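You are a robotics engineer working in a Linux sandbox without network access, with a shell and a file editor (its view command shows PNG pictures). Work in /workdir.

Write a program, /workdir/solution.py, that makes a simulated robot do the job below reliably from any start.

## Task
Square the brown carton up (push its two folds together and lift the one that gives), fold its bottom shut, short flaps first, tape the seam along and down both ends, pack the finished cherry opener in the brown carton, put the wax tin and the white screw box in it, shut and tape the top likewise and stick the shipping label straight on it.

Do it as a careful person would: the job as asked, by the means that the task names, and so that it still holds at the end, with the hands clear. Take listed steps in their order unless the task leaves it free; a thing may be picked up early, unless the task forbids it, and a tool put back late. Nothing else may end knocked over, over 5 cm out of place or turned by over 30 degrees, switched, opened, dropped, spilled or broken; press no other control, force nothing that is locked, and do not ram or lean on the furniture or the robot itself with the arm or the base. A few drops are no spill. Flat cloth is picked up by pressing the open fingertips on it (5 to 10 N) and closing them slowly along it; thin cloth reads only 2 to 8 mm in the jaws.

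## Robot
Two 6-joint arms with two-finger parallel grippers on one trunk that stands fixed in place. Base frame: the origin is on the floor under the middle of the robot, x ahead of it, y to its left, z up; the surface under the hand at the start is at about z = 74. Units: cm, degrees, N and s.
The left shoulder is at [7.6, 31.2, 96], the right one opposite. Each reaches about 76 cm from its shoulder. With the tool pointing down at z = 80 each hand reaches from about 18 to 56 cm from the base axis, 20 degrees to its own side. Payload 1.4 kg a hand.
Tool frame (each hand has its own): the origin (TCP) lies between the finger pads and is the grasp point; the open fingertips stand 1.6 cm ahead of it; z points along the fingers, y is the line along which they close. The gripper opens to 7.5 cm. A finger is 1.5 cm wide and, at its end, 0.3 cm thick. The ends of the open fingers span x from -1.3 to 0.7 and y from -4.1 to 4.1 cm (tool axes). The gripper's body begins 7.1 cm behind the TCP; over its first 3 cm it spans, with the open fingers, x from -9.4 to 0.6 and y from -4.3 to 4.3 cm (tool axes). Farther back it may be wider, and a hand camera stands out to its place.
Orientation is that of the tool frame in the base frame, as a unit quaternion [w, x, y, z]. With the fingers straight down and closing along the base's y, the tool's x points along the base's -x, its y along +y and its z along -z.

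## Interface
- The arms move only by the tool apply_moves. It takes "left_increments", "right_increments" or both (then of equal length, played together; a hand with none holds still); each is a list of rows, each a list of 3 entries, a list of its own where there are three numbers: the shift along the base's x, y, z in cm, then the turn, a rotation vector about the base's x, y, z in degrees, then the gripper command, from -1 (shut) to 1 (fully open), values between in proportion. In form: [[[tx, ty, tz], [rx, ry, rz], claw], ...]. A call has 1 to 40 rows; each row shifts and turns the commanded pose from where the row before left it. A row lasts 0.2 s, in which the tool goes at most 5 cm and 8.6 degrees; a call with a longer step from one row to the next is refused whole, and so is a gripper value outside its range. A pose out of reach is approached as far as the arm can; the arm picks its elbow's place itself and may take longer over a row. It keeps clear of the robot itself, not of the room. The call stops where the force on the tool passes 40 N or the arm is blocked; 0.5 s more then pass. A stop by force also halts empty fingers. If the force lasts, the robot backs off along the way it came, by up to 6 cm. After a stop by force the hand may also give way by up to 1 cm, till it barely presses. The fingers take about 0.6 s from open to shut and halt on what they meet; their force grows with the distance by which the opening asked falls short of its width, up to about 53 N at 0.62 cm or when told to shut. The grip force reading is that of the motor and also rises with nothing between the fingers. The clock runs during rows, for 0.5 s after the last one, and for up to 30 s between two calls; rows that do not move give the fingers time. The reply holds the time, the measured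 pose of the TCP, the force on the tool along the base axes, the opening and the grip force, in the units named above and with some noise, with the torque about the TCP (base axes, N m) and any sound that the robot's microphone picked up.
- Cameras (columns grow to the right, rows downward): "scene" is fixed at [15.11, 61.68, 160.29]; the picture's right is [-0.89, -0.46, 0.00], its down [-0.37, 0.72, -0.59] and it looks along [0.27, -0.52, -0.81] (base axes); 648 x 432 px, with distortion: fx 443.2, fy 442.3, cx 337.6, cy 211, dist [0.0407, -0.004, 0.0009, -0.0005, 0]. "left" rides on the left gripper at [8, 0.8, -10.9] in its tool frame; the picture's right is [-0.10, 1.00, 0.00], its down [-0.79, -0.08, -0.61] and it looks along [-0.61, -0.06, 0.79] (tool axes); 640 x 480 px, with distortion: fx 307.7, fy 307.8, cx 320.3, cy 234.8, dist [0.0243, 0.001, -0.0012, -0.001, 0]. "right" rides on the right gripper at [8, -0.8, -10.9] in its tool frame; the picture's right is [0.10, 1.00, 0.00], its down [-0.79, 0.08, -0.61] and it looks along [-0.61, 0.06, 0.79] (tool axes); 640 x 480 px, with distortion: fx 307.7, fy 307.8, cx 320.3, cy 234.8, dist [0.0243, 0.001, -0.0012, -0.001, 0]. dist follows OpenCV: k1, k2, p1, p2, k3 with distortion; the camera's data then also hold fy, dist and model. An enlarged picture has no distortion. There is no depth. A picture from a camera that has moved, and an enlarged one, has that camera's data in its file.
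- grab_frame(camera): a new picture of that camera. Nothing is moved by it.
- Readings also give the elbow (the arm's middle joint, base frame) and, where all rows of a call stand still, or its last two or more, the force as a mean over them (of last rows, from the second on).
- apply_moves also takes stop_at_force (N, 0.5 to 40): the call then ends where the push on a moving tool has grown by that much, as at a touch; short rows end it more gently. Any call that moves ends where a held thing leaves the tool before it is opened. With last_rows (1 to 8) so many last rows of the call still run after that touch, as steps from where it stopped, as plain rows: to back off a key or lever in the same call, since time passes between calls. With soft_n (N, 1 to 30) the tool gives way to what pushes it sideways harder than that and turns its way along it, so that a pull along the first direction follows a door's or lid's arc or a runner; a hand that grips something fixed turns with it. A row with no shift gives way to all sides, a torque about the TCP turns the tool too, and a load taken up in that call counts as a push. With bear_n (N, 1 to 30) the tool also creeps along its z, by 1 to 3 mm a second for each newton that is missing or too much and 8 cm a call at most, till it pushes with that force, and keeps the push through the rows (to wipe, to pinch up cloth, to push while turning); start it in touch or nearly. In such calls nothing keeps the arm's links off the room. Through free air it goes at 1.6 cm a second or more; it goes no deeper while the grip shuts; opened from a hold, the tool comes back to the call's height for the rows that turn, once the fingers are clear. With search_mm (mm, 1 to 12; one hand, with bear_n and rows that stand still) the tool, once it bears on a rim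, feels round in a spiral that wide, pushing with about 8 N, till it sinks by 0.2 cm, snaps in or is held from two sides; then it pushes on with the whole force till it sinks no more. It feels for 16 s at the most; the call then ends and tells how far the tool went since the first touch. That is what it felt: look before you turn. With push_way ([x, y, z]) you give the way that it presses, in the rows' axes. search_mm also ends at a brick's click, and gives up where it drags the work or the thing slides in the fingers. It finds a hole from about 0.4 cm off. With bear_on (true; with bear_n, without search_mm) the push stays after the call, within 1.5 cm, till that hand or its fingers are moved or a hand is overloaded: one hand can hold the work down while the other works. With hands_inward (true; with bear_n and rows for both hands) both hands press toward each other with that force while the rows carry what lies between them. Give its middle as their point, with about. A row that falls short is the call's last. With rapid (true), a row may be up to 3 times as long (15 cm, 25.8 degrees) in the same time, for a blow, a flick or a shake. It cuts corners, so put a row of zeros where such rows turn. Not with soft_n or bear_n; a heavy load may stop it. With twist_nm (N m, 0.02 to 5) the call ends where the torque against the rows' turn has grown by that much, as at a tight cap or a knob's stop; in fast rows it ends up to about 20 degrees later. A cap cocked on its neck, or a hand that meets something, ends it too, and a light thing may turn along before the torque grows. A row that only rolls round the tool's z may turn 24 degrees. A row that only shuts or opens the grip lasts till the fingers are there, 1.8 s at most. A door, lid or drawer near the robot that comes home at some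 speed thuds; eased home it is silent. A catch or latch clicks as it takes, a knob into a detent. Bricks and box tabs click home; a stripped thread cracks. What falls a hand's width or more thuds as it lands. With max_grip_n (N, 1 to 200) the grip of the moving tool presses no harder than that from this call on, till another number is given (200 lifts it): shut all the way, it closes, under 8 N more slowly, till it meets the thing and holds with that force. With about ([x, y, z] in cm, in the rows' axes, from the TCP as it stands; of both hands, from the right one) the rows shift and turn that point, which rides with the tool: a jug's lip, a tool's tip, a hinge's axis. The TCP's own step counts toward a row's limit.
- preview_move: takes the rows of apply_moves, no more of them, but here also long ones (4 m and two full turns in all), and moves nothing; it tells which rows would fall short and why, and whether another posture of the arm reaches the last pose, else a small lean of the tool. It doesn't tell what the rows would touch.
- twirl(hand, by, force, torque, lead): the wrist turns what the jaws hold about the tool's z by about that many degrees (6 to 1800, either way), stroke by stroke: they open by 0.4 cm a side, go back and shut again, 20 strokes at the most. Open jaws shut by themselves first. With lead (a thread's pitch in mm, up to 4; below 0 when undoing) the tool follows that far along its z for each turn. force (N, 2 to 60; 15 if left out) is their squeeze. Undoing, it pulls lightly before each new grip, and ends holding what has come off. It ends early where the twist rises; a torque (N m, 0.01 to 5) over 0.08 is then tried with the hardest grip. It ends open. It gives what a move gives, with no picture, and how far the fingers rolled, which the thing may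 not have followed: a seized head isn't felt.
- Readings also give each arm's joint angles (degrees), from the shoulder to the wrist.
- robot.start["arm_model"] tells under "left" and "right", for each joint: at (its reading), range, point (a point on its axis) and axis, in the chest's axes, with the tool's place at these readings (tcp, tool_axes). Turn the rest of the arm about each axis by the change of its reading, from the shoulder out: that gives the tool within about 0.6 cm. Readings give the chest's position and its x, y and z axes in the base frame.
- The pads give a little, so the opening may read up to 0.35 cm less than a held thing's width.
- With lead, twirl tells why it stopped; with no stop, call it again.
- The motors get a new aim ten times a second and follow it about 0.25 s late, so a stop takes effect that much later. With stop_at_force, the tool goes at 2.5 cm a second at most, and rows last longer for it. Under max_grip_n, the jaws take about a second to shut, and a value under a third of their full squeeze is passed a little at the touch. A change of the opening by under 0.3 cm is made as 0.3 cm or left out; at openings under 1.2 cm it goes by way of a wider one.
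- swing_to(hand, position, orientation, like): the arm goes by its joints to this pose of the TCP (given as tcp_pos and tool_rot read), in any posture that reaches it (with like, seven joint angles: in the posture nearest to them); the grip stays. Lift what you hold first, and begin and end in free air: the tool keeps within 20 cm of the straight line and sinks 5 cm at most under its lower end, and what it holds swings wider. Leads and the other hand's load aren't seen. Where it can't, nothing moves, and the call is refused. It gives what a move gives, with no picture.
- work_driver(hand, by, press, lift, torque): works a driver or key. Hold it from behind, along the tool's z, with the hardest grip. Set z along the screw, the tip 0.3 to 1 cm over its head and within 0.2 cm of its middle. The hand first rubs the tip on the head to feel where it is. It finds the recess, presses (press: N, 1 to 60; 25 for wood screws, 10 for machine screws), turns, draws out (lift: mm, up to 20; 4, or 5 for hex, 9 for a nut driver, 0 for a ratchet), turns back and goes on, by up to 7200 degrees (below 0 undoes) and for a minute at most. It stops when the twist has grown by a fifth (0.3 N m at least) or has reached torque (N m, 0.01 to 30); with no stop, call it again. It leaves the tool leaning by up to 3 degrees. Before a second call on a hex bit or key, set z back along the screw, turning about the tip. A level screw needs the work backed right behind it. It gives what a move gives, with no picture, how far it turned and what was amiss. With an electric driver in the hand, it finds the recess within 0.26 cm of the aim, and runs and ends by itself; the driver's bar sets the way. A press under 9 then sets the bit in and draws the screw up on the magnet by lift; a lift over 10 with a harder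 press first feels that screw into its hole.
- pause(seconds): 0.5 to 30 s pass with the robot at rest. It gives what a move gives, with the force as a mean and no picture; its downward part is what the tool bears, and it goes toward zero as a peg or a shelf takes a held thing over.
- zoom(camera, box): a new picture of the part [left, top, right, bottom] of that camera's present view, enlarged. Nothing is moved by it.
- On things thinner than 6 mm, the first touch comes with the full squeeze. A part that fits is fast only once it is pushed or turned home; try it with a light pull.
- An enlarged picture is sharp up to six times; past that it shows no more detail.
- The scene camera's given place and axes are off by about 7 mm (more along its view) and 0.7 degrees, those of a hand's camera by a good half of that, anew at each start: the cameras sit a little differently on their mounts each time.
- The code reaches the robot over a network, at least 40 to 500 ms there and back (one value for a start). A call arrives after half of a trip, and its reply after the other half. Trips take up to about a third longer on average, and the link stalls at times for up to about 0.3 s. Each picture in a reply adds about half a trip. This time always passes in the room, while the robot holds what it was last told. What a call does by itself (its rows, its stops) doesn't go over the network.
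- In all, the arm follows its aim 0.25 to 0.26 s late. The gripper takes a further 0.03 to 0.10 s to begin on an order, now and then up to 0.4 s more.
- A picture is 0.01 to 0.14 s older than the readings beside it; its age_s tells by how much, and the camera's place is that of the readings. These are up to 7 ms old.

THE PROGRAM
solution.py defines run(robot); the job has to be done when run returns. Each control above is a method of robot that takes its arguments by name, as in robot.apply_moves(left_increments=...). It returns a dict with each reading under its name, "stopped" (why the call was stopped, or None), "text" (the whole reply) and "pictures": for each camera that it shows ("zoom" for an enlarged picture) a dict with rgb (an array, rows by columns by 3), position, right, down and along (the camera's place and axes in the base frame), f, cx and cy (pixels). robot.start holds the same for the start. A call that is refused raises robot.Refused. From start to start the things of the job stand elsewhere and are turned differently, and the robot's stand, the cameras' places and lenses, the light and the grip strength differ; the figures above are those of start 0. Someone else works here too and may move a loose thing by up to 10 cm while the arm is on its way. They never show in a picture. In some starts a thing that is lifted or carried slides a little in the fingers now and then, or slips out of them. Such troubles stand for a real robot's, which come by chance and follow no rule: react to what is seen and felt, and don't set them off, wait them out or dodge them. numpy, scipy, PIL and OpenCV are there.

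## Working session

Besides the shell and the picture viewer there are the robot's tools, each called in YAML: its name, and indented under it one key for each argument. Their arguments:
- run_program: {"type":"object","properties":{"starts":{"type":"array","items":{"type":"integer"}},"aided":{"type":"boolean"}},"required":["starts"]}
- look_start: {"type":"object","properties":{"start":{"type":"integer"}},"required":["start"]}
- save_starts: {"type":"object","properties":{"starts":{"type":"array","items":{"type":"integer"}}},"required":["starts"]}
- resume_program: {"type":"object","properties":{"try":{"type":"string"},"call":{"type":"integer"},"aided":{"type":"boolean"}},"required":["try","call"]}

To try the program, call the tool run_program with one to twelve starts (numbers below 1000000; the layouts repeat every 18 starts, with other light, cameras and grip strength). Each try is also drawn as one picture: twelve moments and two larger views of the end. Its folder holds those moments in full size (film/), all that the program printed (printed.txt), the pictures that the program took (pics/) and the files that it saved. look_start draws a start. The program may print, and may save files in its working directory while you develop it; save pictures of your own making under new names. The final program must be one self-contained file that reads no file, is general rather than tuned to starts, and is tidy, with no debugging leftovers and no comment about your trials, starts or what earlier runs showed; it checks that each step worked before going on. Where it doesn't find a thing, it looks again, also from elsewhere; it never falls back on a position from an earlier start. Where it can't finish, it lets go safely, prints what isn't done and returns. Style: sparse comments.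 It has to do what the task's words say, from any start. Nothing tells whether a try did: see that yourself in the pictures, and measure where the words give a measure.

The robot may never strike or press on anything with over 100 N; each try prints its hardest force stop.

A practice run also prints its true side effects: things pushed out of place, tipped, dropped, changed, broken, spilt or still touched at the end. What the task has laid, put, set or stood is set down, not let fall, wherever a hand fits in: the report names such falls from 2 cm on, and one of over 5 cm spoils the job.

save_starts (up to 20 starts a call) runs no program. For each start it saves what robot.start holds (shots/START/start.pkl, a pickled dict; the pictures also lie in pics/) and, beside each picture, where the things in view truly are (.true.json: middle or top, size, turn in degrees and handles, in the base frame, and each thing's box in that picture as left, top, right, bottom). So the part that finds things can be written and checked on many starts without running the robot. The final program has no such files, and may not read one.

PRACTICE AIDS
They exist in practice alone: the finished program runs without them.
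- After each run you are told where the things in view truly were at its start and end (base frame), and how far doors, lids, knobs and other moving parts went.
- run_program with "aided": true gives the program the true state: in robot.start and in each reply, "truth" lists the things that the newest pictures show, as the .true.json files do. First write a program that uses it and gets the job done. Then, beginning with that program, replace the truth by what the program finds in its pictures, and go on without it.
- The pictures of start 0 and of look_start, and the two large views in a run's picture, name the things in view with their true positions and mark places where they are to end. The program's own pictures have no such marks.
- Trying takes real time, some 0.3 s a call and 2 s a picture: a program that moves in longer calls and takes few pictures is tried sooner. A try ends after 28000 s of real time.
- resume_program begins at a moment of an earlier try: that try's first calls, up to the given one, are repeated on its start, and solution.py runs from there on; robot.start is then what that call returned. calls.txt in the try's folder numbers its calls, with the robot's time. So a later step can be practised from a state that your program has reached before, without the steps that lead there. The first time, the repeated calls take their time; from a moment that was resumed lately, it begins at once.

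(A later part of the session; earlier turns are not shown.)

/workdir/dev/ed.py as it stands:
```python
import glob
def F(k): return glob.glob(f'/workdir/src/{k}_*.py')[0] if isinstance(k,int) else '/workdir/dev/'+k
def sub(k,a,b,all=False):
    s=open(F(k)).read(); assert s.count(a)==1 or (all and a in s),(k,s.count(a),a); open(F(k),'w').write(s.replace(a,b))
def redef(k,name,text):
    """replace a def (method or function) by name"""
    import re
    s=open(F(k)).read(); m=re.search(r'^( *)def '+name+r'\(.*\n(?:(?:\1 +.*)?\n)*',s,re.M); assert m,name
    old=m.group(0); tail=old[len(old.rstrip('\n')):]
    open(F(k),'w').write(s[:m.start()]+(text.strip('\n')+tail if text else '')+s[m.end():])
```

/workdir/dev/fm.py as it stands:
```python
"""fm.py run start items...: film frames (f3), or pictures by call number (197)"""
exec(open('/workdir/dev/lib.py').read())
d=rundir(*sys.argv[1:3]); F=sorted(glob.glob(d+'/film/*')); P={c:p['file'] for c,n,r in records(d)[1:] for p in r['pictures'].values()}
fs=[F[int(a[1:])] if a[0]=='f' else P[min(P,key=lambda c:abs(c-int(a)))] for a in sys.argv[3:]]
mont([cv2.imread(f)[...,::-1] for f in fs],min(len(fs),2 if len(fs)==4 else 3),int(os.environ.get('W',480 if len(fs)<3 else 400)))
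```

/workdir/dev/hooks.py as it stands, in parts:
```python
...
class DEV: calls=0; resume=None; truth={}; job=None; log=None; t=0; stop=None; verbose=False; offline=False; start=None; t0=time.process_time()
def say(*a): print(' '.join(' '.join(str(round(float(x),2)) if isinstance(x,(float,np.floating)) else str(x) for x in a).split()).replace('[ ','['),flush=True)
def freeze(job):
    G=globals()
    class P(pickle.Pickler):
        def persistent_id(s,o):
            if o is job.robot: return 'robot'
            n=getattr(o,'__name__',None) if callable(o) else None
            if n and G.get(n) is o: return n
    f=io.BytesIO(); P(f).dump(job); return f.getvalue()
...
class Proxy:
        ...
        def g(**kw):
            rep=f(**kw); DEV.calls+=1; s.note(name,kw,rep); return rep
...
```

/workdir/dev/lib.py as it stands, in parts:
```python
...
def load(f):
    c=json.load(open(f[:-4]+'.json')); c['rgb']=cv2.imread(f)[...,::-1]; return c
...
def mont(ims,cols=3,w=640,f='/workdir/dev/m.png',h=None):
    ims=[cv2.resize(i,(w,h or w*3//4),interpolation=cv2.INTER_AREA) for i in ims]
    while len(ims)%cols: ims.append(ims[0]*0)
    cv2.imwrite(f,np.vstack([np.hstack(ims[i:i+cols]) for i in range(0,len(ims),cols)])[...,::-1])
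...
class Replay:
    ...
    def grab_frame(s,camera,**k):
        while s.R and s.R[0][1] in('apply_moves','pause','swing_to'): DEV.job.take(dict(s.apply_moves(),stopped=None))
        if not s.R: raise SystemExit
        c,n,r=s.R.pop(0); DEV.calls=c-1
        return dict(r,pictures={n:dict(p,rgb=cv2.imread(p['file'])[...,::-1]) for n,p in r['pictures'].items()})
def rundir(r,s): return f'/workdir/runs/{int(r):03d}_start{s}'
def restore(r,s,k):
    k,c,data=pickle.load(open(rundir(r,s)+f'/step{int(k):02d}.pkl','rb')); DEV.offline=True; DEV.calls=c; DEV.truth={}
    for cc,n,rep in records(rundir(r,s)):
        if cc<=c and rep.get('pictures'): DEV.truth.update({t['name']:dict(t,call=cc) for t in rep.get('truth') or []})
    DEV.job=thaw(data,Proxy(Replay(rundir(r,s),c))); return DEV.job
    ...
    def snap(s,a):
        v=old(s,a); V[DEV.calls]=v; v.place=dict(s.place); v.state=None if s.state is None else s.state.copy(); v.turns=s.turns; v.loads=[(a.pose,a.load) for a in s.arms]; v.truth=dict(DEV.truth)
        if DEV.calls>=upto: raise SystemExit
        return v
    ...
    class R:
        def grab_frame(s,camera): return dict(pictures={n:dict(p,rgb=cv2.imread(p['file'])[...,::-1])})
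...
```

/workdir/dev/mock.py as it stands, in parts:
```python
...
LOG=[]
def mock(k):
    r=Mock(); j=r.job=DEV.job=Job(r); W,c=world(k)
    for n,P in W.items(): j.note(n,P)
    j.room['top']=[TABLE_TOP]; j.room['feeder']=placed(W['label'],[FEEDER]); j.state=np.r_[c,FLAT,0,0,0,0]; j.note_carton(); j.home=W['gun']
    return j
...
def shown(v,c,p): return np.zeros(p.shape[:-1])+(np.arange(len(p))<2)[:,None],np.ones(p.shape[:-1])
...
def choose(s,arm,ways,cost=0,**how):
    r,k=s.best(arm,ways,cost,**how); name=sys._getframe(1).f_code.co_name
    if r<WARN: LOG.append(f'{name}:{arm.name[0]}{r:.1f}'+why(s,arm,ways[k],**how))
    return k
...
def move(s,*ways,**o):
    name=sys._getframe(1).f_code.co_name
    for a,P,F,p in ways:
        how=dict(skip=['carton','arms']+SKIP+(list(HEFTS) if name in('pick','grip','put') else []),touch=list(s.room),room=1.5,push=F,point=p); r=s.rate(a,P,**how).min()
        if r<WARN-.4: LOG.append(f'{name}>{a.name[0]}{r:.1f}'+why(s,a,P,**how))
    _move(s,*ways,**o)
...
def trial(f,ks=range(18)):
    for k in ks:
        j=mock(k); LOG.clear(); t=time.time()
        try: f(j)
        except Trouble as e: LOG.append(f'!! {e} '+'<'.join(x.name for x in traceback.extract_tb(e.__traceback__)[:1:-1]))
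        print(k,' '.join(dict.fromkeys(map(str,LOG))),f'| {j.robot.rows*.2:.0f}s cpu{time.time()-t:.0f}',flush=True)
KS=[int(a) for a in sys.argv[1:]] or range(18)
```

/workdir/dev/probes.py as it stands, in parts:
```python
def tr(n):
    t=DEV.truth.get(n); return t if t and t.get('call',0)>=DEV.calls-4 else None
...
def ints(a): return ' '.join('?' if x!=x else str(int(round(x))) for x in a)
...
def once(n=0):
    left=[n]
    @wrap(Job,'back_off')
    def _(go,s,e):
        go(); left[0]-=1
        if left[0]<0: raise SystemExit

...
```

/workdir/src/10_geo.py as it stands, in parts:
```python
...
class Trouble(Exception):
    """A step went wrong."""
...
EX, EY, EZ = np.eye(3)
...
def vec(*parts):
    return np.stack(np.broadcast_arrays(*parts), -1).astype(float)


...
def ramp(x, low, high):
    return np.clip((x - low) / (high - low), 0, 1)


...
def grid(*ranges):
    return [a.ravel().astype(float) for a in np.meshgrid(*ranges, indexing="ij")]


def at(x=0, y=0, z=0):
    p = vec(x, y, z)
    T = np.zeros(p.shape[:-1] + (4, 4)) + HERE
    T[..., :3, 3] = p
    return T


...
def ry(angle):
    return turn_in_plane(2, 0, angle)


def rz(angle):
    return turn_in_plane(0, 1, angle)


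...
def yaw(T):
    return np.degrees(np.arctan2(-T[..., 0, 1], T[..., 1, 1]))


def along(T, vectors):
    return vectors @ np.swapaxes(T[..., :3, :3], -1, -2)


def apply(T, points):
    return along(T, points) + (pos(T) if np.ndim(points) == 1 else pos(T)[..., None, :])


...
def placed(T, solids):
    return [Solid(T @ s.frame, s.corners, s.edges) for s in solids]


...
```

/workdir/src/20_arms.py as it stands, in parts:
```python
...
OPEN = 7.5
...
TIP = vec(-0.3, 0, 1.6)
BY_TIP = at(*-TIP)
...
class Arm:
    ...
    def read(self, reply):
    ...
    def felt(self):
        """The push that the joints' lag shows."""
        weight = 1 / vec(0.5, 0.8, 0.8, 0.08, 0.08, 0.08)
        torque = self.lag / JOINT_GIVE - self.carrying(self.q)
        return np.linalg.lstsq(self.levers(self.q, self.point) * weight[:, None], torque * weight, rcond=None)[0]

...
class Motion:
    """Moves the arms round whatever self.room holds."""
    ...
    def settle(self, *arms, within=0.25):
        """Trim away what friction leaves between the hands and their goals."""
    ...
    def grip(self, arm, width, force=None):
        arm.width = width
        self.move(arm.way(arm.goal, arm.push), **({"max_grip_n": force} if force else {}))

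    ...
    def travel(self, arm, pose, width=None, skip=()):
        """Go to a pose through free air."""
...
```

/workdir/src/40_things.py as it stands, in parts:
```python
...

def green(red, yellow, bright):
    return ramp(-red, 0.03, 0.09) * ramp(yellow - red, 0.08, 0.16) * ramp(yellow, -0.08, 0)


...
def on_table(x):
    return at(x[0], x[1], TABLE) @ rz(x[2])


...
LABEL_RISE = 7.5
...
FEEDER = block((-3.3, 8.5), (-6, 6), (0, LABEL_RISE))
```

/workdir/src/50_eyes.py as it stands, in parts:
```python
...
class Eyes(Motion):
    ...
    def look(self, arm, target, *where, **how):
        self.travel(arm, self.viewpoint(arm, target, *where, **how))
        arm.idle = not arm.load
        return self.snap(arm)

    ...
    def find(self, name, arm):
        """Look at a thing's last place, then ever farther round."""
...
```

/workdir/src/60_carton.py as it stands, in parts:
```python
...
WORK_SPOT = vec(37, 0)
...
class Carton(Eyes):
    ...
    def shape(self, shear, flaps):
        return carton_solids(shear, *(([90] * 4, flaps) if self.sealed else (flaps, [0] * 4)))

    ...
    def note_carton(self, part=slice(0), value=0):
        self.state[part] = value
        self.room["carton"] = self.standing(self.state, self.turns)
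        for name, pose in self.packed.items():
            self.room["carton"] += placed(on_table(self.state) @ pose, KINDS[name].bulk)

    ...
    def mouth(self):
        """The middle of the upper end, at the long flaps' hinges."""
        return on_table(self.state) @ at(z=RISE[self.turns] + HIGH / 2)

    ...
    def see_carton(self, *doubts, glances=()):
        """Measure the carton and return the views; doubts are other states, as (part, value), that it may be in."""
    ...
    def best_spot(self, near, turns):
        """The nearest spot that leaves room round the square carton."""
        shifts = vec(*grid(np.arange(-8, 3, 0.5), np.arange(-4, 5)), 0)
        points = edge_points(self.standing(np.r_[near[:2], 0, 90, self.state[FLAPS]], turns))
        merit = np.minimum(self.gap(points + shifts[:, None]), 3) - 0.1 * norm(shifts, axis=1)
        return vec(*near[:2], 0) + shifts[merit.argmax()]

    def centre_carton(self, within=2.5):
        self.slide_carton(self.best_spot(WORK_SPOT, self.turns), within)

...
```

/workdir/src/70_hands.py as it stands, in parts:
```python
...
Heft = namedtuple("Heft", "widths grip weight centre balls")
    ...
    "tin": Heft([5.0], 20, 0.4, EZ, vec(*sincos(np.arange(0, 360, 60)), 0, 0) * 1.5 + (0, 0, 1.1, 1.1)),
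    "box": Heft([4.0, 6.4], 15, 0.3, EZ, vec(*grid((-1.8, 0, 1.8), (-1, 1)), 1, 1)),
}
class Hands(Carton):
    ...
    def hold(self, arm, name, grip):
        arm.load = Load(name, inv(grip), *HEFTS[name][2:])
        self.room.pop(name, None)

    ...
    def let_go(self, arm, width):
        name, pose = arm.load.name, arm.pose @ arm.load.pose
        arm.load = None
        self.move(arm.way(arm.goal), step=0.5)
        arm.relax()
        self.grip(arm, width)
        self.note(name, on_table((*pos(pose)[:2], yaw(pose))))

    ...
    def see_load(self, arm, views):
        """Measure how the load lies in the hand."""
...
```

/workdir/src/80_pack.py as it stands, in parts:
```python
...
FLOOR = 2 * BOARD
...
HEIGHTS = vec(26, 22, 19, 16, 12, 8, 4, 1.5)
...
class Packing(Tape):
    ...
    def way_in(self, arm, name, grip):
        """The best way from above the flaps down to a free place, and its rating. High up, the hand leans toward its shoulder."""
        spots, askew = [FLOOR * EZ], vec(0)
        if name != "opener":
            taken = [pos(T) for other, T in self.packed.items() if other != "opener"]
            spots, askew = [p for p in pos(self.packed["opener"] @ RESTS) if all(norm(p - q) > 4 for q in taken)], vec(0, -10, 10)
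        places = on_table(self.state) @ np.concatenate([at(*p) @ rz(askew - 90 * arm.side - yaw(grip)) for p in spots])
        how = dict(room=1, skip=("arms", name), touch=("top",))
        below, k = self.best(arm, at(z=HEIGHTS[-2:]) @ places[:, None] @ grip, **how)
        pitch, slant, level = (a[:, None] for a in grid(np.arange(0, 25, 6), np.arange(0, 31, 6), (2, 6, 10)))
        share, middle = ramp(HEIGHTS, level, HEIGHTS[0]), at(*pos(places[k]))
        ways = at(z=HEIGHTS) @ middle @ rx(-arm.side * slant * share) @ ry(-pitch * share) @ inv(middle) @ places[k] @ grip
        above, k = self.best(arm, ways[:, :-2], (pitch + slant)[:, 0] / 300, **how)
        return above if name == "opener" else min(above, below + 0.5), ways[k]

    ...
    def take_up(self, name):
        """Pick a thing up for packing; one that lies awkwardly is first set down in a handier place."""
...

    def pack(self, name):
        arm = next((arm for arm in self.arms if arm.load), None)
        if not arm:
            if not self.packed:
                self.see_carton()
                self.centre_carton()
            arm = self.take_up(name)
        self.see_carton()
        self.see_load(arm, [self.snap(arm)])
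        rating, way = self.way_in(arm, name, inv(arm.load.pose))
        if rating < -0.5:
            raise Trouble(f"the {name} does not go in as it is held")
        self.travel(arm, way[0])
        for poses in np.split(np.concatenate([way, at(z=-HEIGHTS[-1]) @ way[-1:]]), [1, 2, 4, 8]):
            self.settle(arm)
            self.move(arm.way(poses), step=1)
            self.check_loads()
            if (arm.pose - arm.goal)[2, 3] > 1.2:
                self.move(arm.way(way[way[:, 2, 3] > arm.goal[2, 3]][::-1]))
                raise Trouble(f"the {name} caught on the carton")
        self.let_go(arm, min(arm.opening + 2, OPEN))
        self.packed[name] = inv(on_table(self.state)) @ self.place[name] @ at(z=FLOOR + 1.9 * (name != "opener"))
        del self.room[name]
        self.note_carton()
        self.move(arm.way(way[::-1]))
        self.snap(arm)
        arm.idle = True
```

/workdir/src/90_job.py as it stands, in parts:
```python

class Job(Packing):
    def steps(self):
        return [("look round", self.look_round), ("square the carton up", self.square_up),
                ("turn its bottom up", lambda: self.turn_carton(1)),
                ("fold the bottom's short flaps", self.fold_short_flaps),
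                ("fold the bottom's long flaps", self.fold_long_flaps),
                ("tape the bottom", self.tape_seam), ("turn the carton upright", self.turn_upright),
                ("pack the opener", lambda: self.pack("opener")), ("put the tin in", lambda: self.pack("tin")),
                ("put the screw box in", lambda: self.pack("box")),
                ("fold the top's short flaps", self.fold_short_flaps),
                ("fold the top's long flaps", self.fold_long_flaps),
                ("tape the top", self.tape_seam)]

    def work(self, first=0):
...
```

```bash
cd /workdir && ls runs/077_start14/film runs/072_start14/film | tr '\n' ' '; paste runs/071_start14/calls.txt runs/077_start14/calls.txt | awk '{d=$2-$6; if ((d-p)>0.15||(p-d)>0.15) print; p=d}' | head -4; cat > dev/t2.py <<'E'
exec(open('/workdir/dev/lib.py').read())
F=sorted(glob.glob('/workdir/runs/076_start14/film/*'))[5:7]+sorted(glob.glob('/workdir/runs/077_start14/film/*'))[5:9]
ims=[cv2.imread(f)[...,::-1] for f in F]; print(ims[0].shape)
h,w=ims[0].shape[:2]
mont([i[int(h*.12):int(h*.62),int(w*.4):int(w*.78)] for i in ims],3,420)
E
dev/py dev/t2.py
```

```text
runs/072_start14/film: 00_306s.png 01_365s.png 02_408s.png 03_479s.png 04_567s.png 05_632s.png 06_697s.png 07_700s.png 08_715s.png 09_734s.png 10_737s.png 11_758s.png  runs/077_start14/film: 00_306s.png 01_324s.png 02_344s.png 03_386s.png 04_408s.png 05_430s.png 06_454s.png 07_480s.png 08_508s.png 09_567s.png 10_598s.png 11_624s.png 240 449.5 s apply_moves	240 449.8 s apply_moves
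259 488.0 s apply_moves	259 488.5 s apply_moves
260 492.4 s apply_moves	260 492.7 s apply_moves
268 502.1 s apply_moves	268 502.7 s apply_moves
(400, 640, 3)
```

View /workdir/dev/m.png

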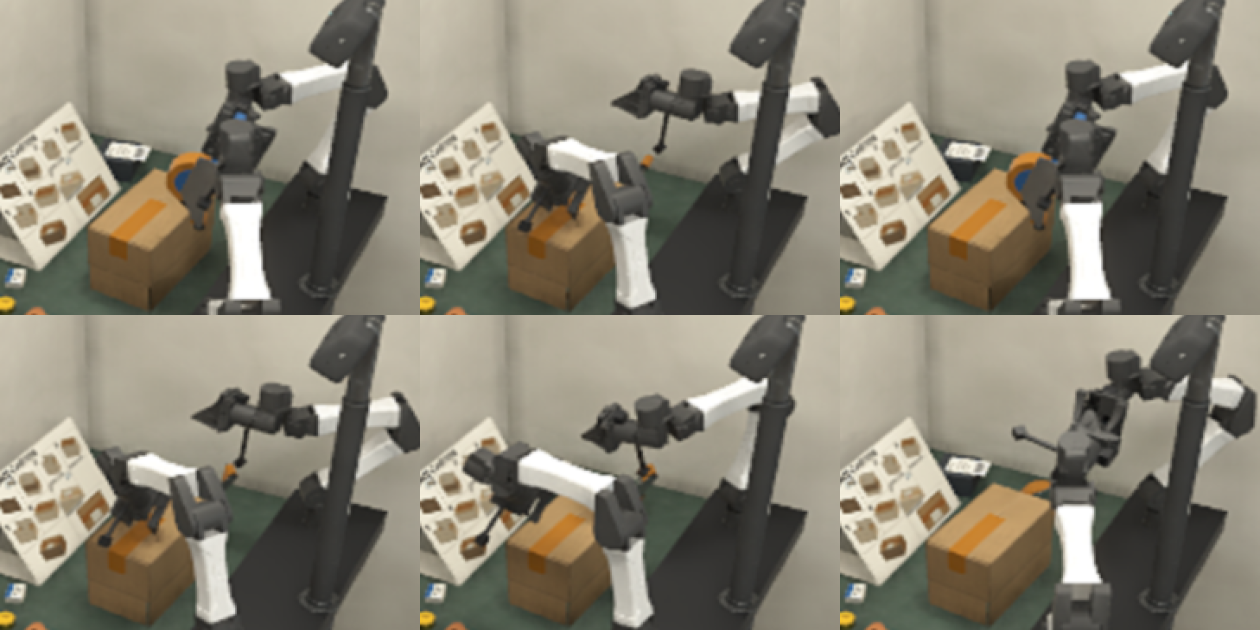

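```bash
cd /workdir && cat > dev/ckpt.py <<'E'
"""ckpt.py run start step call newstep: make a checkpoint in the middle of a step (file stepNN.pkl, runs `step` again)"""
exec(open('/workdir/dev/lib.py').read())
r,s,k,c,n=map(int,sys.argv[1:]); j=restore(r,s,k); say=lambda *a: None
old=Motion.take
def take(self,rep):
    old(self,rep)
    if self.robot.r.R[0][0]>c: raise SystemExit
Motion.take=take
try: j.work(k)
except SystemExit: pass
Motion.take=old
pickle.dump((k,c,freeze(j)),open(rundir(r,s)+f'/step{n:02d}.pkl','wb')); print([(a.load and a.load.name,a.opening) for a in j.arms])
E
dev/py dev/ckpt.py 71 14 5 230 50
cat > dev/x2.py <<'E'
once()
_t=Motion.take
def take(s,rep):
    try: _t(s,rep)
    finally:
        s.robot.grab_frame(camera='scene'); s.robot.grab_frame(camera='right'); g=tr('blue tape gun'); a=s.right
        say(f'#{DEV.calls} t{DEV.t}',a.opening,rep['right_grip_force'],*([apply(inv(a.pose)@s.G,vec(*p)) for p in(g['centre'],g['handles'][0])] if g else []),sys._getframe(3).f_code.co_name)
        if DEV.t>462: raise SystemExit
Motion.take=take
E
python3 dev/build.py x2.py from=71:14:50
```

```text
[(None, 5.98), ('gun', 2.18)]
resume 071_start14 call 230
1832 lines
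```

resume_program:
  try: "071_start14"
  call: 230
  aided: true

```text
start 14: the program ran to its end; ended at 465 s after 42 calls; force stops 0; side effects: carton back bottom is still touched; carton front bottom is still touched; tape gun is still touched; picture: runs/078_start14/film.png
truly, at the start (base frame, cm): brown carton middle [35.8, 0.5, 74.2], turned -96.0 degrees; finished cherry opener middle [40.0, 30.8, 76.0], turned 174.0 degrees; brown carton inside top [30.3, 1.1, 82.6], turned -96.0 degrees; wax tin middle [60.0, 28.8, 75.1], turned -141.0 degrees; white screw box middle [63.5, 18.6, 75.0], turned 111.0 degrees; shipping label middle [63.3, -39.1, 81.5], turned -77.0 degrees; brown carton back wall middle [34.0, -15.9, 75.1], turned to 178.0 degrees (shut 90.0, open 0.0); brown carton back bottom flap middle [23.8, -14.8, 75.1], turned to 0.0 degrees (shut 90.0, open 0.0); brown carton front bottom flap middle [25.6, 1.6, 74.2], turned to 0.0 degrees (shut 90.0, open 0.0); brown carton back top flap middle [44.1, -17.0, 75.1], turned to 0.0 degrees (shut 90.0, open 0.0); brown carton left wall middle [36.5, 7.2, 74.9], turned to 2.0 degrees (shut 90.0, open 0.0); brown carton front top flap middle [46.0, -0.6, 74.2], turned to 0.0 degrees (shut 90.0, open 0.0); brown carton left bottom flap middle [26.7, 8.3, 74.9], turned to 0.0 degrees (shut 90.0, open 0.0); brown carton left top flap middle [46.3, 6.1, 74.9], turned to 0.0 degrees (shut 90.0, open 0.0); wax rag middle [53.5, 59.3, 90.1], its own corners [[42.7, 69.8, 90.1], [42.8, 49.1, 90.1], [63.7, 49.1, 90.1], [63.6, 69.9, 90.1]], 100% lying open; blue tape gun middle [40.4, -42.6, 76.9], turned 10.0 degrees
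truly, at the end (base frame, cm): brown carton middle [29.0, -0.8, 88.4], turned -94.0 degrees; finished cherry opener middle [40.0, 30.8, 76.0], turned 174.0 degrees; wax tin middle [60.0, 28.8, 75.1], turned -141.0 degrees; white screw box middle [63.5, 18.6, 75.0], turned 111.0 degrees; shipping label middle [63.3, -39.1, 81.5], turned -77.0 degrees; brown carton left bottom flap middle [38.1, 9.6, 93.5], turned to 97.4 degrees (shut 90.0, open 0.0); brown carton front bottom flap middle [33.2, -1.1, 94.4], turned to 90.6 degrees (shut 90.0, open 0.0); blue tape gun middle [35.3, -24.0, 107.1], turned 87.0 degrees; brown carton back bottom flap middle [41.6, -1.8, 94.4], turned to 90.6 degrees (shut 90.0, open 0.0); brown carton left wall middle [38.5, 13.7, 88.4], turned to 89.3 degrees (shut 90.0, open 0.0); brown carton right bottom flap middle [36.6, -12.4, 93.6], turned to 96.7 degrees (shut 90.0, open 0.0); brown carton left top flap middle [38.5, 13.7, 78.5], turned to 0.0 degrees (shut 90.0, open 0.0); brown carton front top flap middle [28.9, -0.7, 78.1], turned to -1.2 degrees (shut 90.0, open 0.0); brown carton right wall middle [36.3, -16.6, 88.4], turned to 89.3 degrees (shut 90.0, open 0.0); leaflet middle [70.1, -8.3, 87.3], turned -90.0 degrees
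truly, parts that move: brown carton back wall turns from 90 (shut) to 0 (open) degrees: 178 at the start, 90.6 to 178 on the way, 90.7 at the end; brown carton back bottom flap turns from 90 (shut) to 0 (open) degrees: 0 at the start, 0 to 90.6 on the way, 90.6 at the end; brown carton front bottom flap turns from 90 (shut) to 0 (open) degrees: 0 at the start, 0 to 90.7 on the way, 90.6 at the end; brown carton back top flap turns from 90 (shut) to 0 (open) degrees: 0 at the start, 0 to 0.5 on the way, 0.4 at the end; brown carton left wall turns from 90 (shut) to 0 (open) degrees: 2 at the start, 2 to 89.4 on the way, 89.3 at the end; brown carton front top flap turns from 90 (shut) to 0 (open) degrees: 0 at the start, -1.2 to 1.3 on the way, -1.2 at the end; brown carton left bottom flap turns from 90 (shut) to 0 (open) degrees: 0 at the start, 0 to 97.4 on the way, 97.4 at the end; brown carton left top flap turns from 90 (shut) to 0 (open) degrees: 0 at the start, 0 to 0 on the way, 0 at the end
```

```bash
cd /workdir && dev/pr
```

```text
--- 078_start14
== 5 tape the bottom #230 t430 cpu0
#233 t433.7 2.18 57.8 [5.1 -1.8 -0.7] [-4.3 -0.2 -1.4] lay_strip
#236 t437.0 2.18 56.9 [5. -1.8 -0.7] [-4.3 -0.2 -1.5] look
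#237 see k1 [37.4 -0. -1.4] 89 90 90 90 90 d [0.2 0.4 0.5] m0.92/1 | e [0.4 0.4 0.6] 89 91 97 91 97 tilt 90
#240 t439.7 2.18 56.9 [5. -1.8 -0.7] [-4.3 -0.2 -1.5] look
#244 t442.0 2.18 56.6 [5. -1.8 -0.7] [-4.3 -0.2 -1.5] look
#245 load r [0.3 0.1 -0.5] [0.3 -4.4 -0.7] m0.70 roller [0.2 -19.3 3.9] e [0.5 -0.1 -0. ]
#248 t444.8 2.18 57.3 [5. -1.8 -0.7] [-4.3 -0.2 -1.4] lay_strip
#251 t448.6 2.18 56.7 [5. -1.8 -0.8] [-4.3 -0.2 -1.4] lay_strip
#254 t450.6 2.18 57.2 [5. -1.8 -0.6] [-4.3 -0.2 -1.3] lay_strip
#257 t451.6 2.18 57.5 [5.1 -1.7 -0.7] [-4.3 -0.1 -1.4] settle
#260 t452.6 2.18 57.1 [5. -1.8 -0.7] [-4.2 -0.2 -1.4] settle
#263 t455.3 2.18 57.1 [5. -1.9 -0.6] [-4.3 -0.2 -1.3] rips
#266 t458.1 2.18 57.3 [5. -2. -0.6] [-4.4 -0.2 -1.3] rips
#269 t461.5 2.18 57.0 [5. -2. -0.6] [-4.4 -0.2 -1.3] rips
#272 t464.9 2.18 56.8 [5. -1.9 -0.6] [-4.3 -0.2 -1.4] rips
#272 strip right RR
```

```bash
cd /workdir
python3 dev/build.py x.py from=71:14:50 stop=10
```

```text
resume 071_start14 call 230
1825 lines
```

resume_program:
  try: "071_start14"
  call: 230
  aided: true

```text
start 14: the program ran to its end; ended at 780 s after 189 calls; force stops 0; side effects: none; picture: runs/079_start14/film.png
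truly, at the start (base frame, cm): brown carton middle [35.8, 0.5, 74.2], turned -96.0 degrees; finished cherry opener middle [40.0, 30.8, 76.0], turned 174.0 degrees; brown carton inside top [30.3, 1.1, 82.6], turned -96.0 degrees; wax tin middle [60.0, 28.8, 75.1], turned -141.0 degrees; white screw box middle [63.5, 18.6, 75.0], turned 111.0 degrees; shipping label middle [63.3, -39.1, 81.5], turned -77.0 degrees; brown carton back wall middle [34.0, -15.9, 75.1], turned to 178.0 degrees (shut 90.0, open 0.0); brown carton back bottom flap middle [23.8, -14.8, 75.1], turned to 0.0 degrees (shut 90.0, open 0.0); brown carton front bottom flap middle [25.6, 1.6, 74.2], turned to 0.0 degrees (shut 90.0, open 0.0); brown carton back top flap middle [44.1, -17.0, 75.1], turned to 0.0 degrees (shut 90.0, open 0.0); brown carton left wall middle [36.5, 7.2, 74.9], turned to 2.0 degrees (shut 90.0, open 0.0); brown carton front top flap middle [46.0, -0.6, 74.2], turned to 0.0 degrees (shut 90.0, open 0.0); brown carton left bottom flap middle [26.7, 8.3, 74.9], turned to 0.0 degrees (shut 90.0, open 0.0); brown carton left top flap middle [46.3, 6.1, 74.9], turned to 0.0 degrees (shut 90.0, open 0.0); wax rag middle [53.5, 59.3, 90.1], its own corners [[42.7, 69.8, 90.1], [42.8, 49.1, 90.1], [63.7, 49.1, 90.1], [63.6, 69.9, 90.1]], 100% lying open; blue tape gun middle [40.4, -42.6, 76.9], turned 10.0 degrees
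truly, at the end (base frame, cm): brown carton middle [45.2, -1.1, 80.2], turned -93.0 degrees; finished cherry opener middle [37.2, -1.5, 76.8], turned 87.0 degrees; brown carton inside top [36.8, -0.7, 74.8], turned -93.0 degrees; wax tin middle [36.9, -2.8, 77.7], turned 142.0 degrees; white screw box middle [37.0, -11.2, 77.6], turned 97.0 degrees; shipping label middle [63.3, -39.1, 81.5], turned -77.0 degrees; brown carton right top flap middle [36.0, -15.9, 90.1], turned to -0.0 degrees (shut 90.0, open 0.0); brown carton front top flap middle [45.3, -1.1, 90.5], turned to -1.2 degrees (shut 90.0, open 0.0); brown carton back top flap middle [28.4, -0.4, 90.5], turned to 0.9 degrees (shut 90.0, open 0.0); brown carton right wall middle [36.0, -15.9, 80.2], turned to 89.3 degrees (shut 90.0, open 0.0); brown carton back wall middle [28.4, -0.4, 80.2], turned to 90.7 degrees (shut 90.0, open 0.0); brown carton left top flap middle [37.6, 14.3, 90.1], turned to 0.7 degrees (shut 90.0, open 0.0); brown carton right bottom flap middle [36.2, -11.7, 74.6], turned to 90.0 degrees (shut 90.0, open 0.0); brown carton left wall middle [37.6, 14.4, 80.2], turned to 89.3 degrees (shut 90.0, open 0.0); blue tape gun middle [40.7, -42.0, 76.9], turned 10.0 degrees; leaflet middle [70.1, -8.3, 87.3], turned -90.0 degrees
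truly, parts that move: brown carton back wall turns from 90 (shut) to 0 (open) degrees: 178 at the start, 90.7 to 178 on the way, 90.7 at the end; brown carton back bottom flap turns from 90 (shut) to 0 (open) degrees: 0 at the start, 0 to 90.7 on the way, 90.3 at the end; brown carton front bottom flap turns from 90 (shut) to 0 (open) degrees: 0 at the start, 0 to 90.6 on the way, 90.3 at the end; brown carton back top flap turns from 90 (shut) to 0 (open) degrees: 0 at the start, 0 to 0.9 on the way, 0.9 at the end; brown carton left wall turns from 90 (shut) to 0 (open) degrees: 2 at the start, 2 to 89.3 on the way, 89.3 at the end; brown carton front top flap turns from 90 (shut) to 0 (open) degrees: 0 at the start, -1.5 to 1.6 on the way, -1.2 at the end; brown carton left bottom flap turns from 90 (shut) to 0 (open) degrees: 0 at the start, 0 to 97.4 on the way, 90.1 at the end; brown carton left top flap turns from 90 (shut) to 0 (open) degrees: 0 at the start, 0 to 0.7 on the way, 0.7 at the end
```

```bash
cd /workdir && dev/pr
```

```text
--- 079_start14
== 5 tape the bottom #230 t430 cpu0
#233 see k1 [37.5 -0.1 -1.5] 89 90 90 90 90 d [0.2 0.3 0.4] m0.93/1 | e [0.4 0.4 0.5] 89 91 97 91 ? tilt 90
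#237 load r [0.3 0. -0.5] [-0. -4.4 -1. ] m0.71 roller [0.2 -19.3 3.9] e [0.5 -0.2 -0. ]
#256 snap move<lay_strip<<lambda><_
#256 strip right RRRRRRRRR
#259 load r [0.2 -0.4 -0.1] [0. -1.3 0.4] m0.96 roller [-21.9 -0.4 5.6] e [0.5 1. 0.1]
#269 load l [-0.2 -0.1 -0.6] [0.4 -4.9 0.3] m0.65 roller [2.2 8.3 27.7] e [0.8 -0.3 -0.1]
#291 see k1 [37.6 -0.3 -2.1] 91 88 90 89 90 d [0.2 -0.2 -0.6] m0.93/3 | e [0.3 0.1 -0.1] 89 91 97 91 97 tilt 90
#291 tape TTTTTTTTT TTTTTTTTT
== 6 turn the carton upright #291 t540 cpu4
#295 see k1 [37.8 -0.3 -2.3] 90 -1 1 0 1 d [0.2 0. -0.2] m0.91/1 | e [0.5 0.2 -0.3] 89 -1 0 ? 0 tilt 90
#306 see k1 [34.2 0.2 0.5] 90 0 1 0 0 d [0.2 0.2 0.5] m0.92/1 | e [0.2 0.2 0.2] 89 2 0 ? 0 tilt 90
#317 see k0 [34.9 -0.1 -1.4] 90 0 0 0 -1 d [0.9 -0.1 -1.4] m0.85/1 | e [0.1 0.1 0. ] 89 1 0 1 0 tilt 0
#328 see k-1 [40.3 0.4 -0.1] 89 2 7 1 0 d [0.3 0.4 -0.1] m0.84/1 | e [0.2 0.1 0.2] 89 1 0 1 0 tilt 90
== 7 pack the opener #328 t633 cpu10
#332 see k-1 [40.3 0.2 0.6] 89 1 8 3 1 d [-0.1 -0.1 0.7] m0.79/1 | e [0.1 -0. 0.9] 89 1 0 1 0 tilt 90
#341 see k-1 [37.1 0.3 -1.1] 89 2 3 1 1 d [0.1 0.3 -1.1] m0.96/1 | e [0.2 0.1 -0.3] 89 1 1 1 0 tilt 90
#343 locate opener -0.1,0.3,0
#345 locate opener -1.1,0.3,-1
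#348 picked opener l t0 y0 w3.78 1 0 5 [-0.7 -0.1 -0.7]
#350 see k-1 [37.1 0.3 -0.9] 89 2 4 1 1 d [-0. 0. 0.2] m0.93/1 | e [0.2 0.2 -0.1] 89 1 1 1 0 tilt 90
#351 load l [-0.5 0. 0.6] [0.1 -0.3 -0.3] m0.86
#368 packed [0.3 -0.4 0.7] [0.3 -0.9 2.8] yaw 88 tilt 0 age 0
== 8 put the tin in #369 t704 cpu13
#371 locate tin -0.4,-0.3,0
#373 locate tin -0.2,-0.4,0
#377 picked tin l t20 y-14 w4.86 -1 0 2 [-0.3 0.2 -1. ]
#379 see k-1 [36.8 0.4 -0.5] 89 0 3 1 0 d [-0.3 0.1 0.4] m1.02/1 | e [-0.1 0.3 0.4] 89 -1 1 1 0 tilt 90
#380 load l [-0.3 -0. 0.5] [0. 0.2 0. ] m1.00
#394 packed [0.2 -2.6 2.6] [0.3 -2.3 3.7] yaw 142 tilt 0 age 0
== 9 put the screw box in #395 t744 cpu15
#397 locate box 0.4,-0.4,-1
#399 locate box 0.6,-0.3,-1
#402 picked box l t40 y180 w3.97 -1 1 1 [-0.3 0.1 -0.8]
#404 see k-1 [36.9 0.2 -0.7] 90 1 5 1 0 d [0.1 -0.2 -0.3] m1.03/1 | e [-0. 0.1 0.1] 89 -1 1 1 0 tilt 90
#405 load l [0.3 -0.2 -0.5] [0. 4.1 -0.2] m0.72
#418 packed [0.5 -9.1 2.6] [0.7 -10.5 3.6] yaw 98 tilt 0 age 0
halt at 10 #419 t780 cpu16
```

```bash
cd /workdir && dev/py dev/fm.py 79 14 345 351 369 405 395 419
```

```text
(no output)
```

View /workdir/dev/m.png

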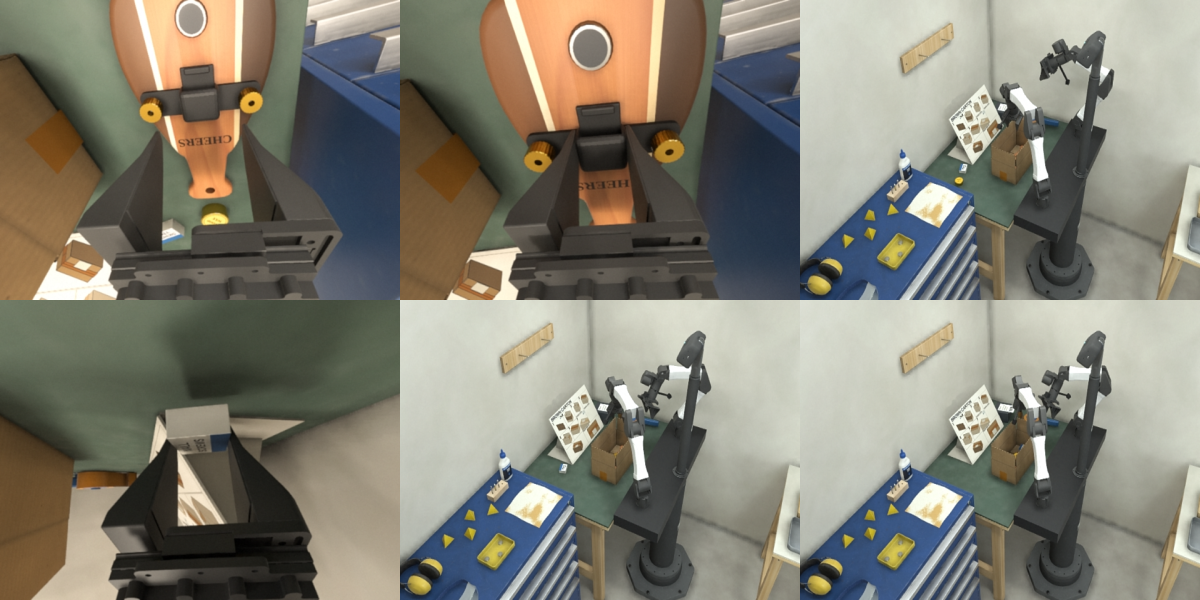

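```bash
cd /workdir && dev/py dev/fm.py 79 14 368 394 418
```

```text
(no output)
```

View /workdir/dev/m.png

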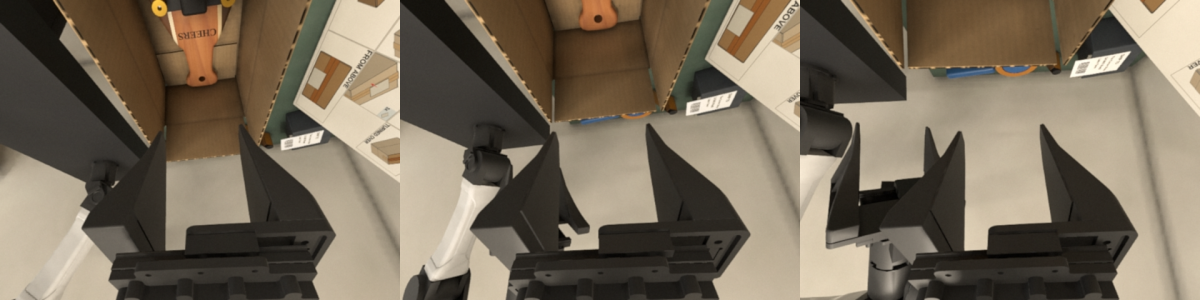

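```bash
cd /workdir && cat > /tmp/e.py <<'E'
exec(open('/workdir/dev/ed.py').read())
redef(80,'pack','''
    def pack(self, name):
        arm = next((arm for arm in self.arms if arm.load), None)
        if not arm:
            if name not in self.room and self.see_inside(name):
                return
            if name == "opener":
                self.see_carton()
                self.centre_carton()
            arm = self.take_up(name)
        self.lower_in(arm, name)
        if not self.see_inside(name):
            raise Trouble(f"the {name} is not in the carton")

    def lower_in(self, arm, name):
        self.see_carton()
        if name == "opener":
            self.see_load(arm, [self.snap(arm)])
        rating, way = self.way_in(arm, name, inv(arm.load.pose))
        if rating < -0.7:
            raise Trouble(f"the {name} does not go in as it is held")
        self.travel(arm, way[0])
        for poses in np.split(np.concatenate([way, at(z=-HEIGHTS[-1]) @ way[-1:]]), [2, 4, 8]):
            self.settle(arm)
            self.move(arm.way(poses), step=1)
            if (arm.pose - arm.goal)[2, 3] > 1.2:
                self.move(arm.way(way[way[:, 2, 3] > arm.goal[2, 3]][::-1]))
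                raise Trouble(f"the {name} caught on the carton")
        self.let_go(arm, min(arm.opening + 2, OPEN))
        del self.room[name]
        self.move(arm.way(way[::-1]))

    def see_inside(self, name):
        """Whether a patch of the thing's colour shows in the carton; its place there is noted."""
        floor, spots = on_table(self.state), vec(*np.meshgrid(np.arange(-7.5, 8, 0.5), np.arange(-14, 14.5, 0.5)), FLOOR + 3)
        view = self.look(self.left, apply(floor, spots[::56, ::30].reshape(-1, 3)), (30, 42), EZ, 14, ("carton",))
        colour = {"opener": cherry, "tin": lemon, "box": white_or_blue}[name]
        share = cv2.blur(shown([view], colour, apply(floor, spots))[0], (7, 7), borderType=cv2.BORDER_CONSTANT)
        if share.max() > 0.65:
            lengthwise = at(z=FLOOR) @ rz(90 * np.sign(yaw(self.place[name])))
            self.packed[name] = lengthwise if name == "opener" else at(*spots.reshape(-1, 3)[share.argmax()] - 1.1 * EZ)
            self.note_carton()
        return name in self.packed
''')
sub(80,"ways = at(z=HEIGHTS) @ middle","ways = at(0, 0.5 * arm.side * (HEIGHTS > 10), HEIGHTS) @ middle")
sub(40,"def green(","""def cherry(red, yellow, bright):
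    return ramp(red, 0.24, 0.32) * ramp(red - 0.7 * yellow, 0, 0.06)


def green(""")
sub(90,"class Job(Packing)","class Job(Labelling)")
sub(90,'("tape the top", self.tape_seam)]','("tape the top", self.tape_seam), ("stick the label on", self.stick_label)]')
sub(70,'''    "box": Heft''','''    "label": Heft([0], 200, 0, LABEL_RISE * EZ, vec(*grid((-2, 1.5, 4.7), (-2.8, 2.8)), LABEL_RISE, 1)),
    "box": Heft''')
open('/workdir/src/85_label.py','w').write('''

# ---------------------------------------------------------------- labelling

class Labelling(Packing):
    """Pinches the label by the end that stands out of its feeder."""

    def take_label(self):
        arm = self.right
        self.find("label", arm)
        self.room["feeder"] = placed(self.place["label"], [FEEDER])
        askew, pitch, roll = grid(np.arange(-40, 41, 10), np.arange(5, 36, 5), (-90, 90))
        grips = at(-4.1, 0, LABEL_RISE) @ rz(askew) @ ry(90 + pitch) @ rz(roll) @ BY_TIP
        ways = self.place["label"] @ at([-4, 0]) @ grips[:, None]
        k = self.choose(arm, ways, np.abs(askew) / 80 + np.abs(pitch - 15) / 50, width=3, skip=("label", "arms"), touch=("feeder",), room=1.5)
        self.travel(arm, ways[k, 0], 3, ("label",))
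        self.settle(arm)
        return ways[k], grips[k]

    def stick_label(self):
        self.take_label()
''')
E
python3 /tmp/e.py; cat > dev/t2.py <<'E'
exec(open('/workdir/dev/mock.py').read())
def f(j):
    for a in j.arms: a.base=at(-1); a.idle=True
    j.sealed=True; j.turns=-1; j.state[3:]=90; j.note_carton(); j.note_carton(slice(3),j.best_spot(WORK_SPOT,-1))
    w,g=j.take_label(); LOG.append(f'askew {np.degrees(np.arctan2(g[1,2],g[0,2])):.0f} pitch {-np.degrees(np.arcsin(g[2,2])):.0f} cam {g[1,0]:.0f} q {ints(j.right.q)}')
trial(f,KS)
E
dev/both dev/t2.py | cut -d'|' -f1
```

```text
0 askew 0 pitch 15 cam -1 q -2 53 121 -68 -14 -86 
1 take_label:r0.4(gun@0) askew -40 pitch 30 cam 1 q 0 27 156 -57 -30 110 
2 askew 20 pitch 20 cam -1 q -1 56 103 -49 5 -92 
3 take_label:r-0.7(table@0) settle>r-0.7(table@0) askew -40 pitch 15 cam 1 q -43 49 134 -74 35 79 
4 askew -20 pitch 20 cam -1 q -8 43 141 -74 -11 -86 
5 askew 20 pitch 30 cam 1 q 6 53 95 -26 -18 101 
6 take_label:r0.4(gun@0) askew -40 pitch 30 cam -1 q 12 45 105 -12 -48 -50 
7 askew -30 pitch 15 cam -1 q 6 48 137 -77 -35 -79 
8 askew 0 pitch 20 cam -1 q 1 43 142 -76 -4 -89 
9 askew -10 pitch 30 cam -1 q 12 38 128 -44 -19 -78 
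10 askew -30 pitch 25 cam -1 q -11 44 125 -53 -9 -86 
11 askew -10 pitch 20 cam -1 q -5 57 100 -47 0 -90 
12 askew -30 pitch 15 cam -1 q 15 48 135 -72 -43 -76 
13 askew -30 pitch 15 cam -1 q -3 51 125 -70 -26 -82 
14 take_label:r0.1(gun@0) askew -10 pitch 35 cam -1 q -13 33 130 -38 13 -99 
15 take_label:r0.1(gun@0) askew -40 pitch 35 cam -1 q 6 44 105 -21 -24 -71 
16 askew -40 pitch 30 cam -1 q -1 48 105 -32 -13 -82 
17 askew -30 pitch 15 cam -1 q 5 51 125 -68 -34 -80 
```

```bash
cd /workdir && cat > dev/x2.py <<'E'
once()
def lab(s,tag):
    s.robot.grab_frame(camera='scene'); s.snap(s.right); s.snap(s.left); t=DEV.truth.get('shipping label'); a=s.right
    say(f'#{DEV.calls}',tag,a.opening,apply(a.pose,TIP),ints(a.felt()),{k:v for k,v in t.items() if k not in('name','box')},apply(inv(a.pose)@s.G,vec(*t['centre'])))
def stick_label(s):
    a=s.right; w,g=s.take_label(); say(ints(a.q),g[:3,2])
    s.look(s.left,apply(s.place['label'],vec(-5,0,10)),(30,50),vec(-.7,1,.8),30,('label','feeder'))
    lab(s,'hover'); s.move(a.way(w[1]),step=.7); s.settle(a); lab(s,'at')
    s.grip(a,0,200); lab(s,'shut'); s.hold(a,'label',g)
    s.move(a.way(at(*along(s.place['label'],vec(-2,0,3)))@a.goal),step=.5); lab(s,'pull')
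    s.move(a.way(at(*along(s.place['label'],vec(-2,0,6)))@a.goal),step=.5); lab(s,'up')
    s.travel(a,s.mouth@at(4,-4,9)@rz(75)@ry(90+35)@rz(-90)@BY_TIP)
    s.look(s.left,apply(s.mouth,vec(4,0,6)),(20,28),vec(-1,.6,.4),25,('carton',))
    lab(s,'over')
Job.stick_label=stick_label
E
python3 dev/build.py x2.py from=75:14:13
```

```text
resume 075_start14 call 516
1879 lines
```

resume_program:
  try: "075_start14"
  call: 516
  aided: true

```text
start 14: the program ran to its end; ended at 1039 s after 32 calls; force stops 0; side effects: order label is still touched; picture: runs/080_start14/film.png
truly, at the start (base frame, cm): brown carton middle [35.8, 0.5, 74.2], turned -96.0 degrees; finished cherry opener middle [40.0, 30.8, 76.0], turned 174.0 degrees; brown carton inside top [30.3, 1.1, 82.6], turned -96.0 degrees; wax tin middle [60.0, 28.8, 75.1], turned -141.0 degrees; white screw box middle [63.5, 18.6, 75.0], turned 111.0 degrees; shipping label middle [63.3, -39.1, 81.5], turned -77.0 degrees; brown carton back wall middle [34.0, -15.9, 75.1], turned to 178.0 degrees (shut 90.0, open 0.0); brown carton back bottom flap middle [23.8, -14.8, 75.1], turned to 0.0 degrees (shut 90.0, open 0.0); brown carton front bottom flap middle [25.6, 1.6, 74.2], turned to 0.0 degrees (shut 90.0, open 0.0); brown carton back top flap middle [44.1, -17.0, 75.1], turned to 0.0 degrees (shut 90.0, open 0.0); brown carton left wall middle [36.5, 7.2, 74.9], turned to 2.0 degrees (shut 90.0, open 0.0); brown carton front top flap middle [46.0, -0.6, 74.2], turned to 0.0 degrees (shut 90.0, open 0.0); brown carton left bottom flap middle [26.7, 8.3, 74.9], turned to 0.0 degrees (shut 90.0, open 0.0); brown carton left top flap middle [46.3, 6.1, 74.9], turned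 to 0.0 degrees (shut 90.0, open 0.0); wax rag middle [53.5, 59.3, 90.1], its own corners [[42.7, 69.8, 90.1], [42.8, 49.1, 90.1], [63.7, 49.1, 90.1], [63.6, 69.9, 90.1]], 100% lying open; blue tape gun middle [40.4, -42.6, 76.9], turned 10.0 degrees
truly, at the end (base frame, cm): brown carton middle [50.6, 2.5, 80.2], turned -93.0 degrees; finished cherry opener middle [40.0, 30.8, 76.0], turned 174.0 degrees; wax tin middle [60.0, 28.8, 75.1], turned -141.0 degrees; white screw box middle [63.5, 18.6, 75.0], turned 111.0 degrees; shipping label middle [46.4, 1.4, 91.7], turned -13.0 degrees; brown carton front top flap middle [46.4, 2.7, 86.3], turned to 90.6 degrees (shut 90.0, open 0.0); brown carton right top flap middle [41.6, -8.1, 85.5], turned to 95.4 degrees (shut 90.0, open 0.0); brown carton back top flap middle [37.9, 3.0, 86.3], turned to 90.3 degrees (shut 90.0, open 0.0); brown carton left top flap middle [42.8, 13.9, 85.4], turned to 96.9 degrees (shut 90.0, open 0.0); brown carton right wall middle [41.4, -12.3, 80.2], turned to 89.4 degrees (shut 90.0, open 0.0); brown carton back wall middle [33.7, 3.2, 80.2], turned to 90.6 degrees (shut 90.0, open 0.0); brown carton left wall middle [42.9, 18.0, 80.2], turned to 89.4 degrees (shut 90.0, open 0.0); leaflet middle [70.1, -8.3, 87.3], turned -90.0 degrees; blue tape gun middle [40.1, -41.9, 76.9], turned 10.0 degrees; label feeder middle [65.9, -38.5, 77.7], turned -77.0 degrees
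truly, parts that move: brown carton back wall turns from 90 (shut) to 0 (open) degrees: 178 at the start, 90.6 to 178 on the way, 90.6 at the end; brown carton back bottom flap turns from 90 (shut) to 0 (open) degrees: 0 at the start, 0 to 90.3 on the way, 90 at the end; brown carton front bottom flap turns from 90 (shut) to 0 (open) degrees: 0 at the start, 0 to 90.5 on the way, 90.2 at the end; brown carton back top flap turns from 90 (shut) to 0 (open) degrees: 0 at the start, 0 to 90.6 on the way, 90.3 at the end; brown carton left wall turns from 90 (shut) to 0 (open) degrees: 2 at the start, 2 to 89.4 on the way, 89.4 at the end; brown carton front top flap turns from 90 (shut) to 0 (open) degrees: 0 at the start, 0 to 90.7 on the way, 90.6 at the end; brown carton left bottom flap turns from 90 (shut) to 0 (open) degrees: 0 at the start, 0 to 94.7 on the way, 93.1 at the end; brown carton left top flap turns from 90 (shut) to 0 (open) degrees: 0 at the start, 0 to 97.1 on the way, 96.9 at the end
```

```bash
cd /workdir && dev/pr
```

```text
--- 080_start14
== 13 stick the label on #516 t1009 cpu0
#518 locate label 0.5,-0.1,0
-10 36 125 -35 12 -99 [0.8 -0.1 -0.6]
#525 hover 2.98 [57.3 -39.2 81.5] 4 0 -3 {'centre': [63.3, -39.1, 81.5], 'size': [7.6, 11.4, 0.0], 'yaw': -77.0, 'tilt': 0, 'foot_top_z': [81.4, 81.6], 'call': 525} [-1.7 -4.3 7.8]
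#529 at 2.98 [61.1 -38.3 81.3] 2 0 -1 {'centre': [63.3, -39.1, 81.5], 'size': [7.6, 11.4, 0.0], 'yaw': -77.0, 'tilt': 0, 'foot_top_z': [81.4, 81.6], 'call': 529} [-1. -2.3 4.5]
#533 shut 0.02 [61.8 -38.2 82.9] 6 -1 -5 {'centre': [64.0, -39.0, 82.7], 'size': [7.6, 11.4, 0.0], 'yaw': -79.0, 'tilt': 4, 'foot_top_z': [81.5, 83.9], 'call': 533} [-1. -1.8 4.9]
#537 pull 0.02 [59.4 -38.7 84. ] -2 1 1 {'centre': [61.5, -39.4, 83.4], 'size': [7.6, 11.4, 0.0], 'yaw': -80.0, 'tilt': 16, 'foot_top_z': [81.5, 85.3], 'call': 537} [-1. -1.6 5. ]
#541 up 0.02 [57.4 -39.2 89.7] -3 1 1 {'centre': [58.3, -39.9, 86.7], 'size': [7.6, 11.4, 0.0], 'yaw': -81.0, 'tilt': 47, 'foot_top_z': [82.4, 90.9], 'call': 541} [-1. 1. 5.3]
#548 over 0.02 [46.3 0.1 94.7] -2 -2 2 {'centre': [46.4, 1.4, 91.7], 'size': [7.6, 11.4, 0.0], 'yaw': -13.0, 'tilt': 48, 'foot_top_z': [87.4, 96.0], 'call': 548} [-0.9 1. 5.4]
== end #548 t1038 cpu1
```

```bash
cd /workdir && dev/py dev/fm.py 80 14 524 528 532 540 547 548
```

```text
(no output)
```

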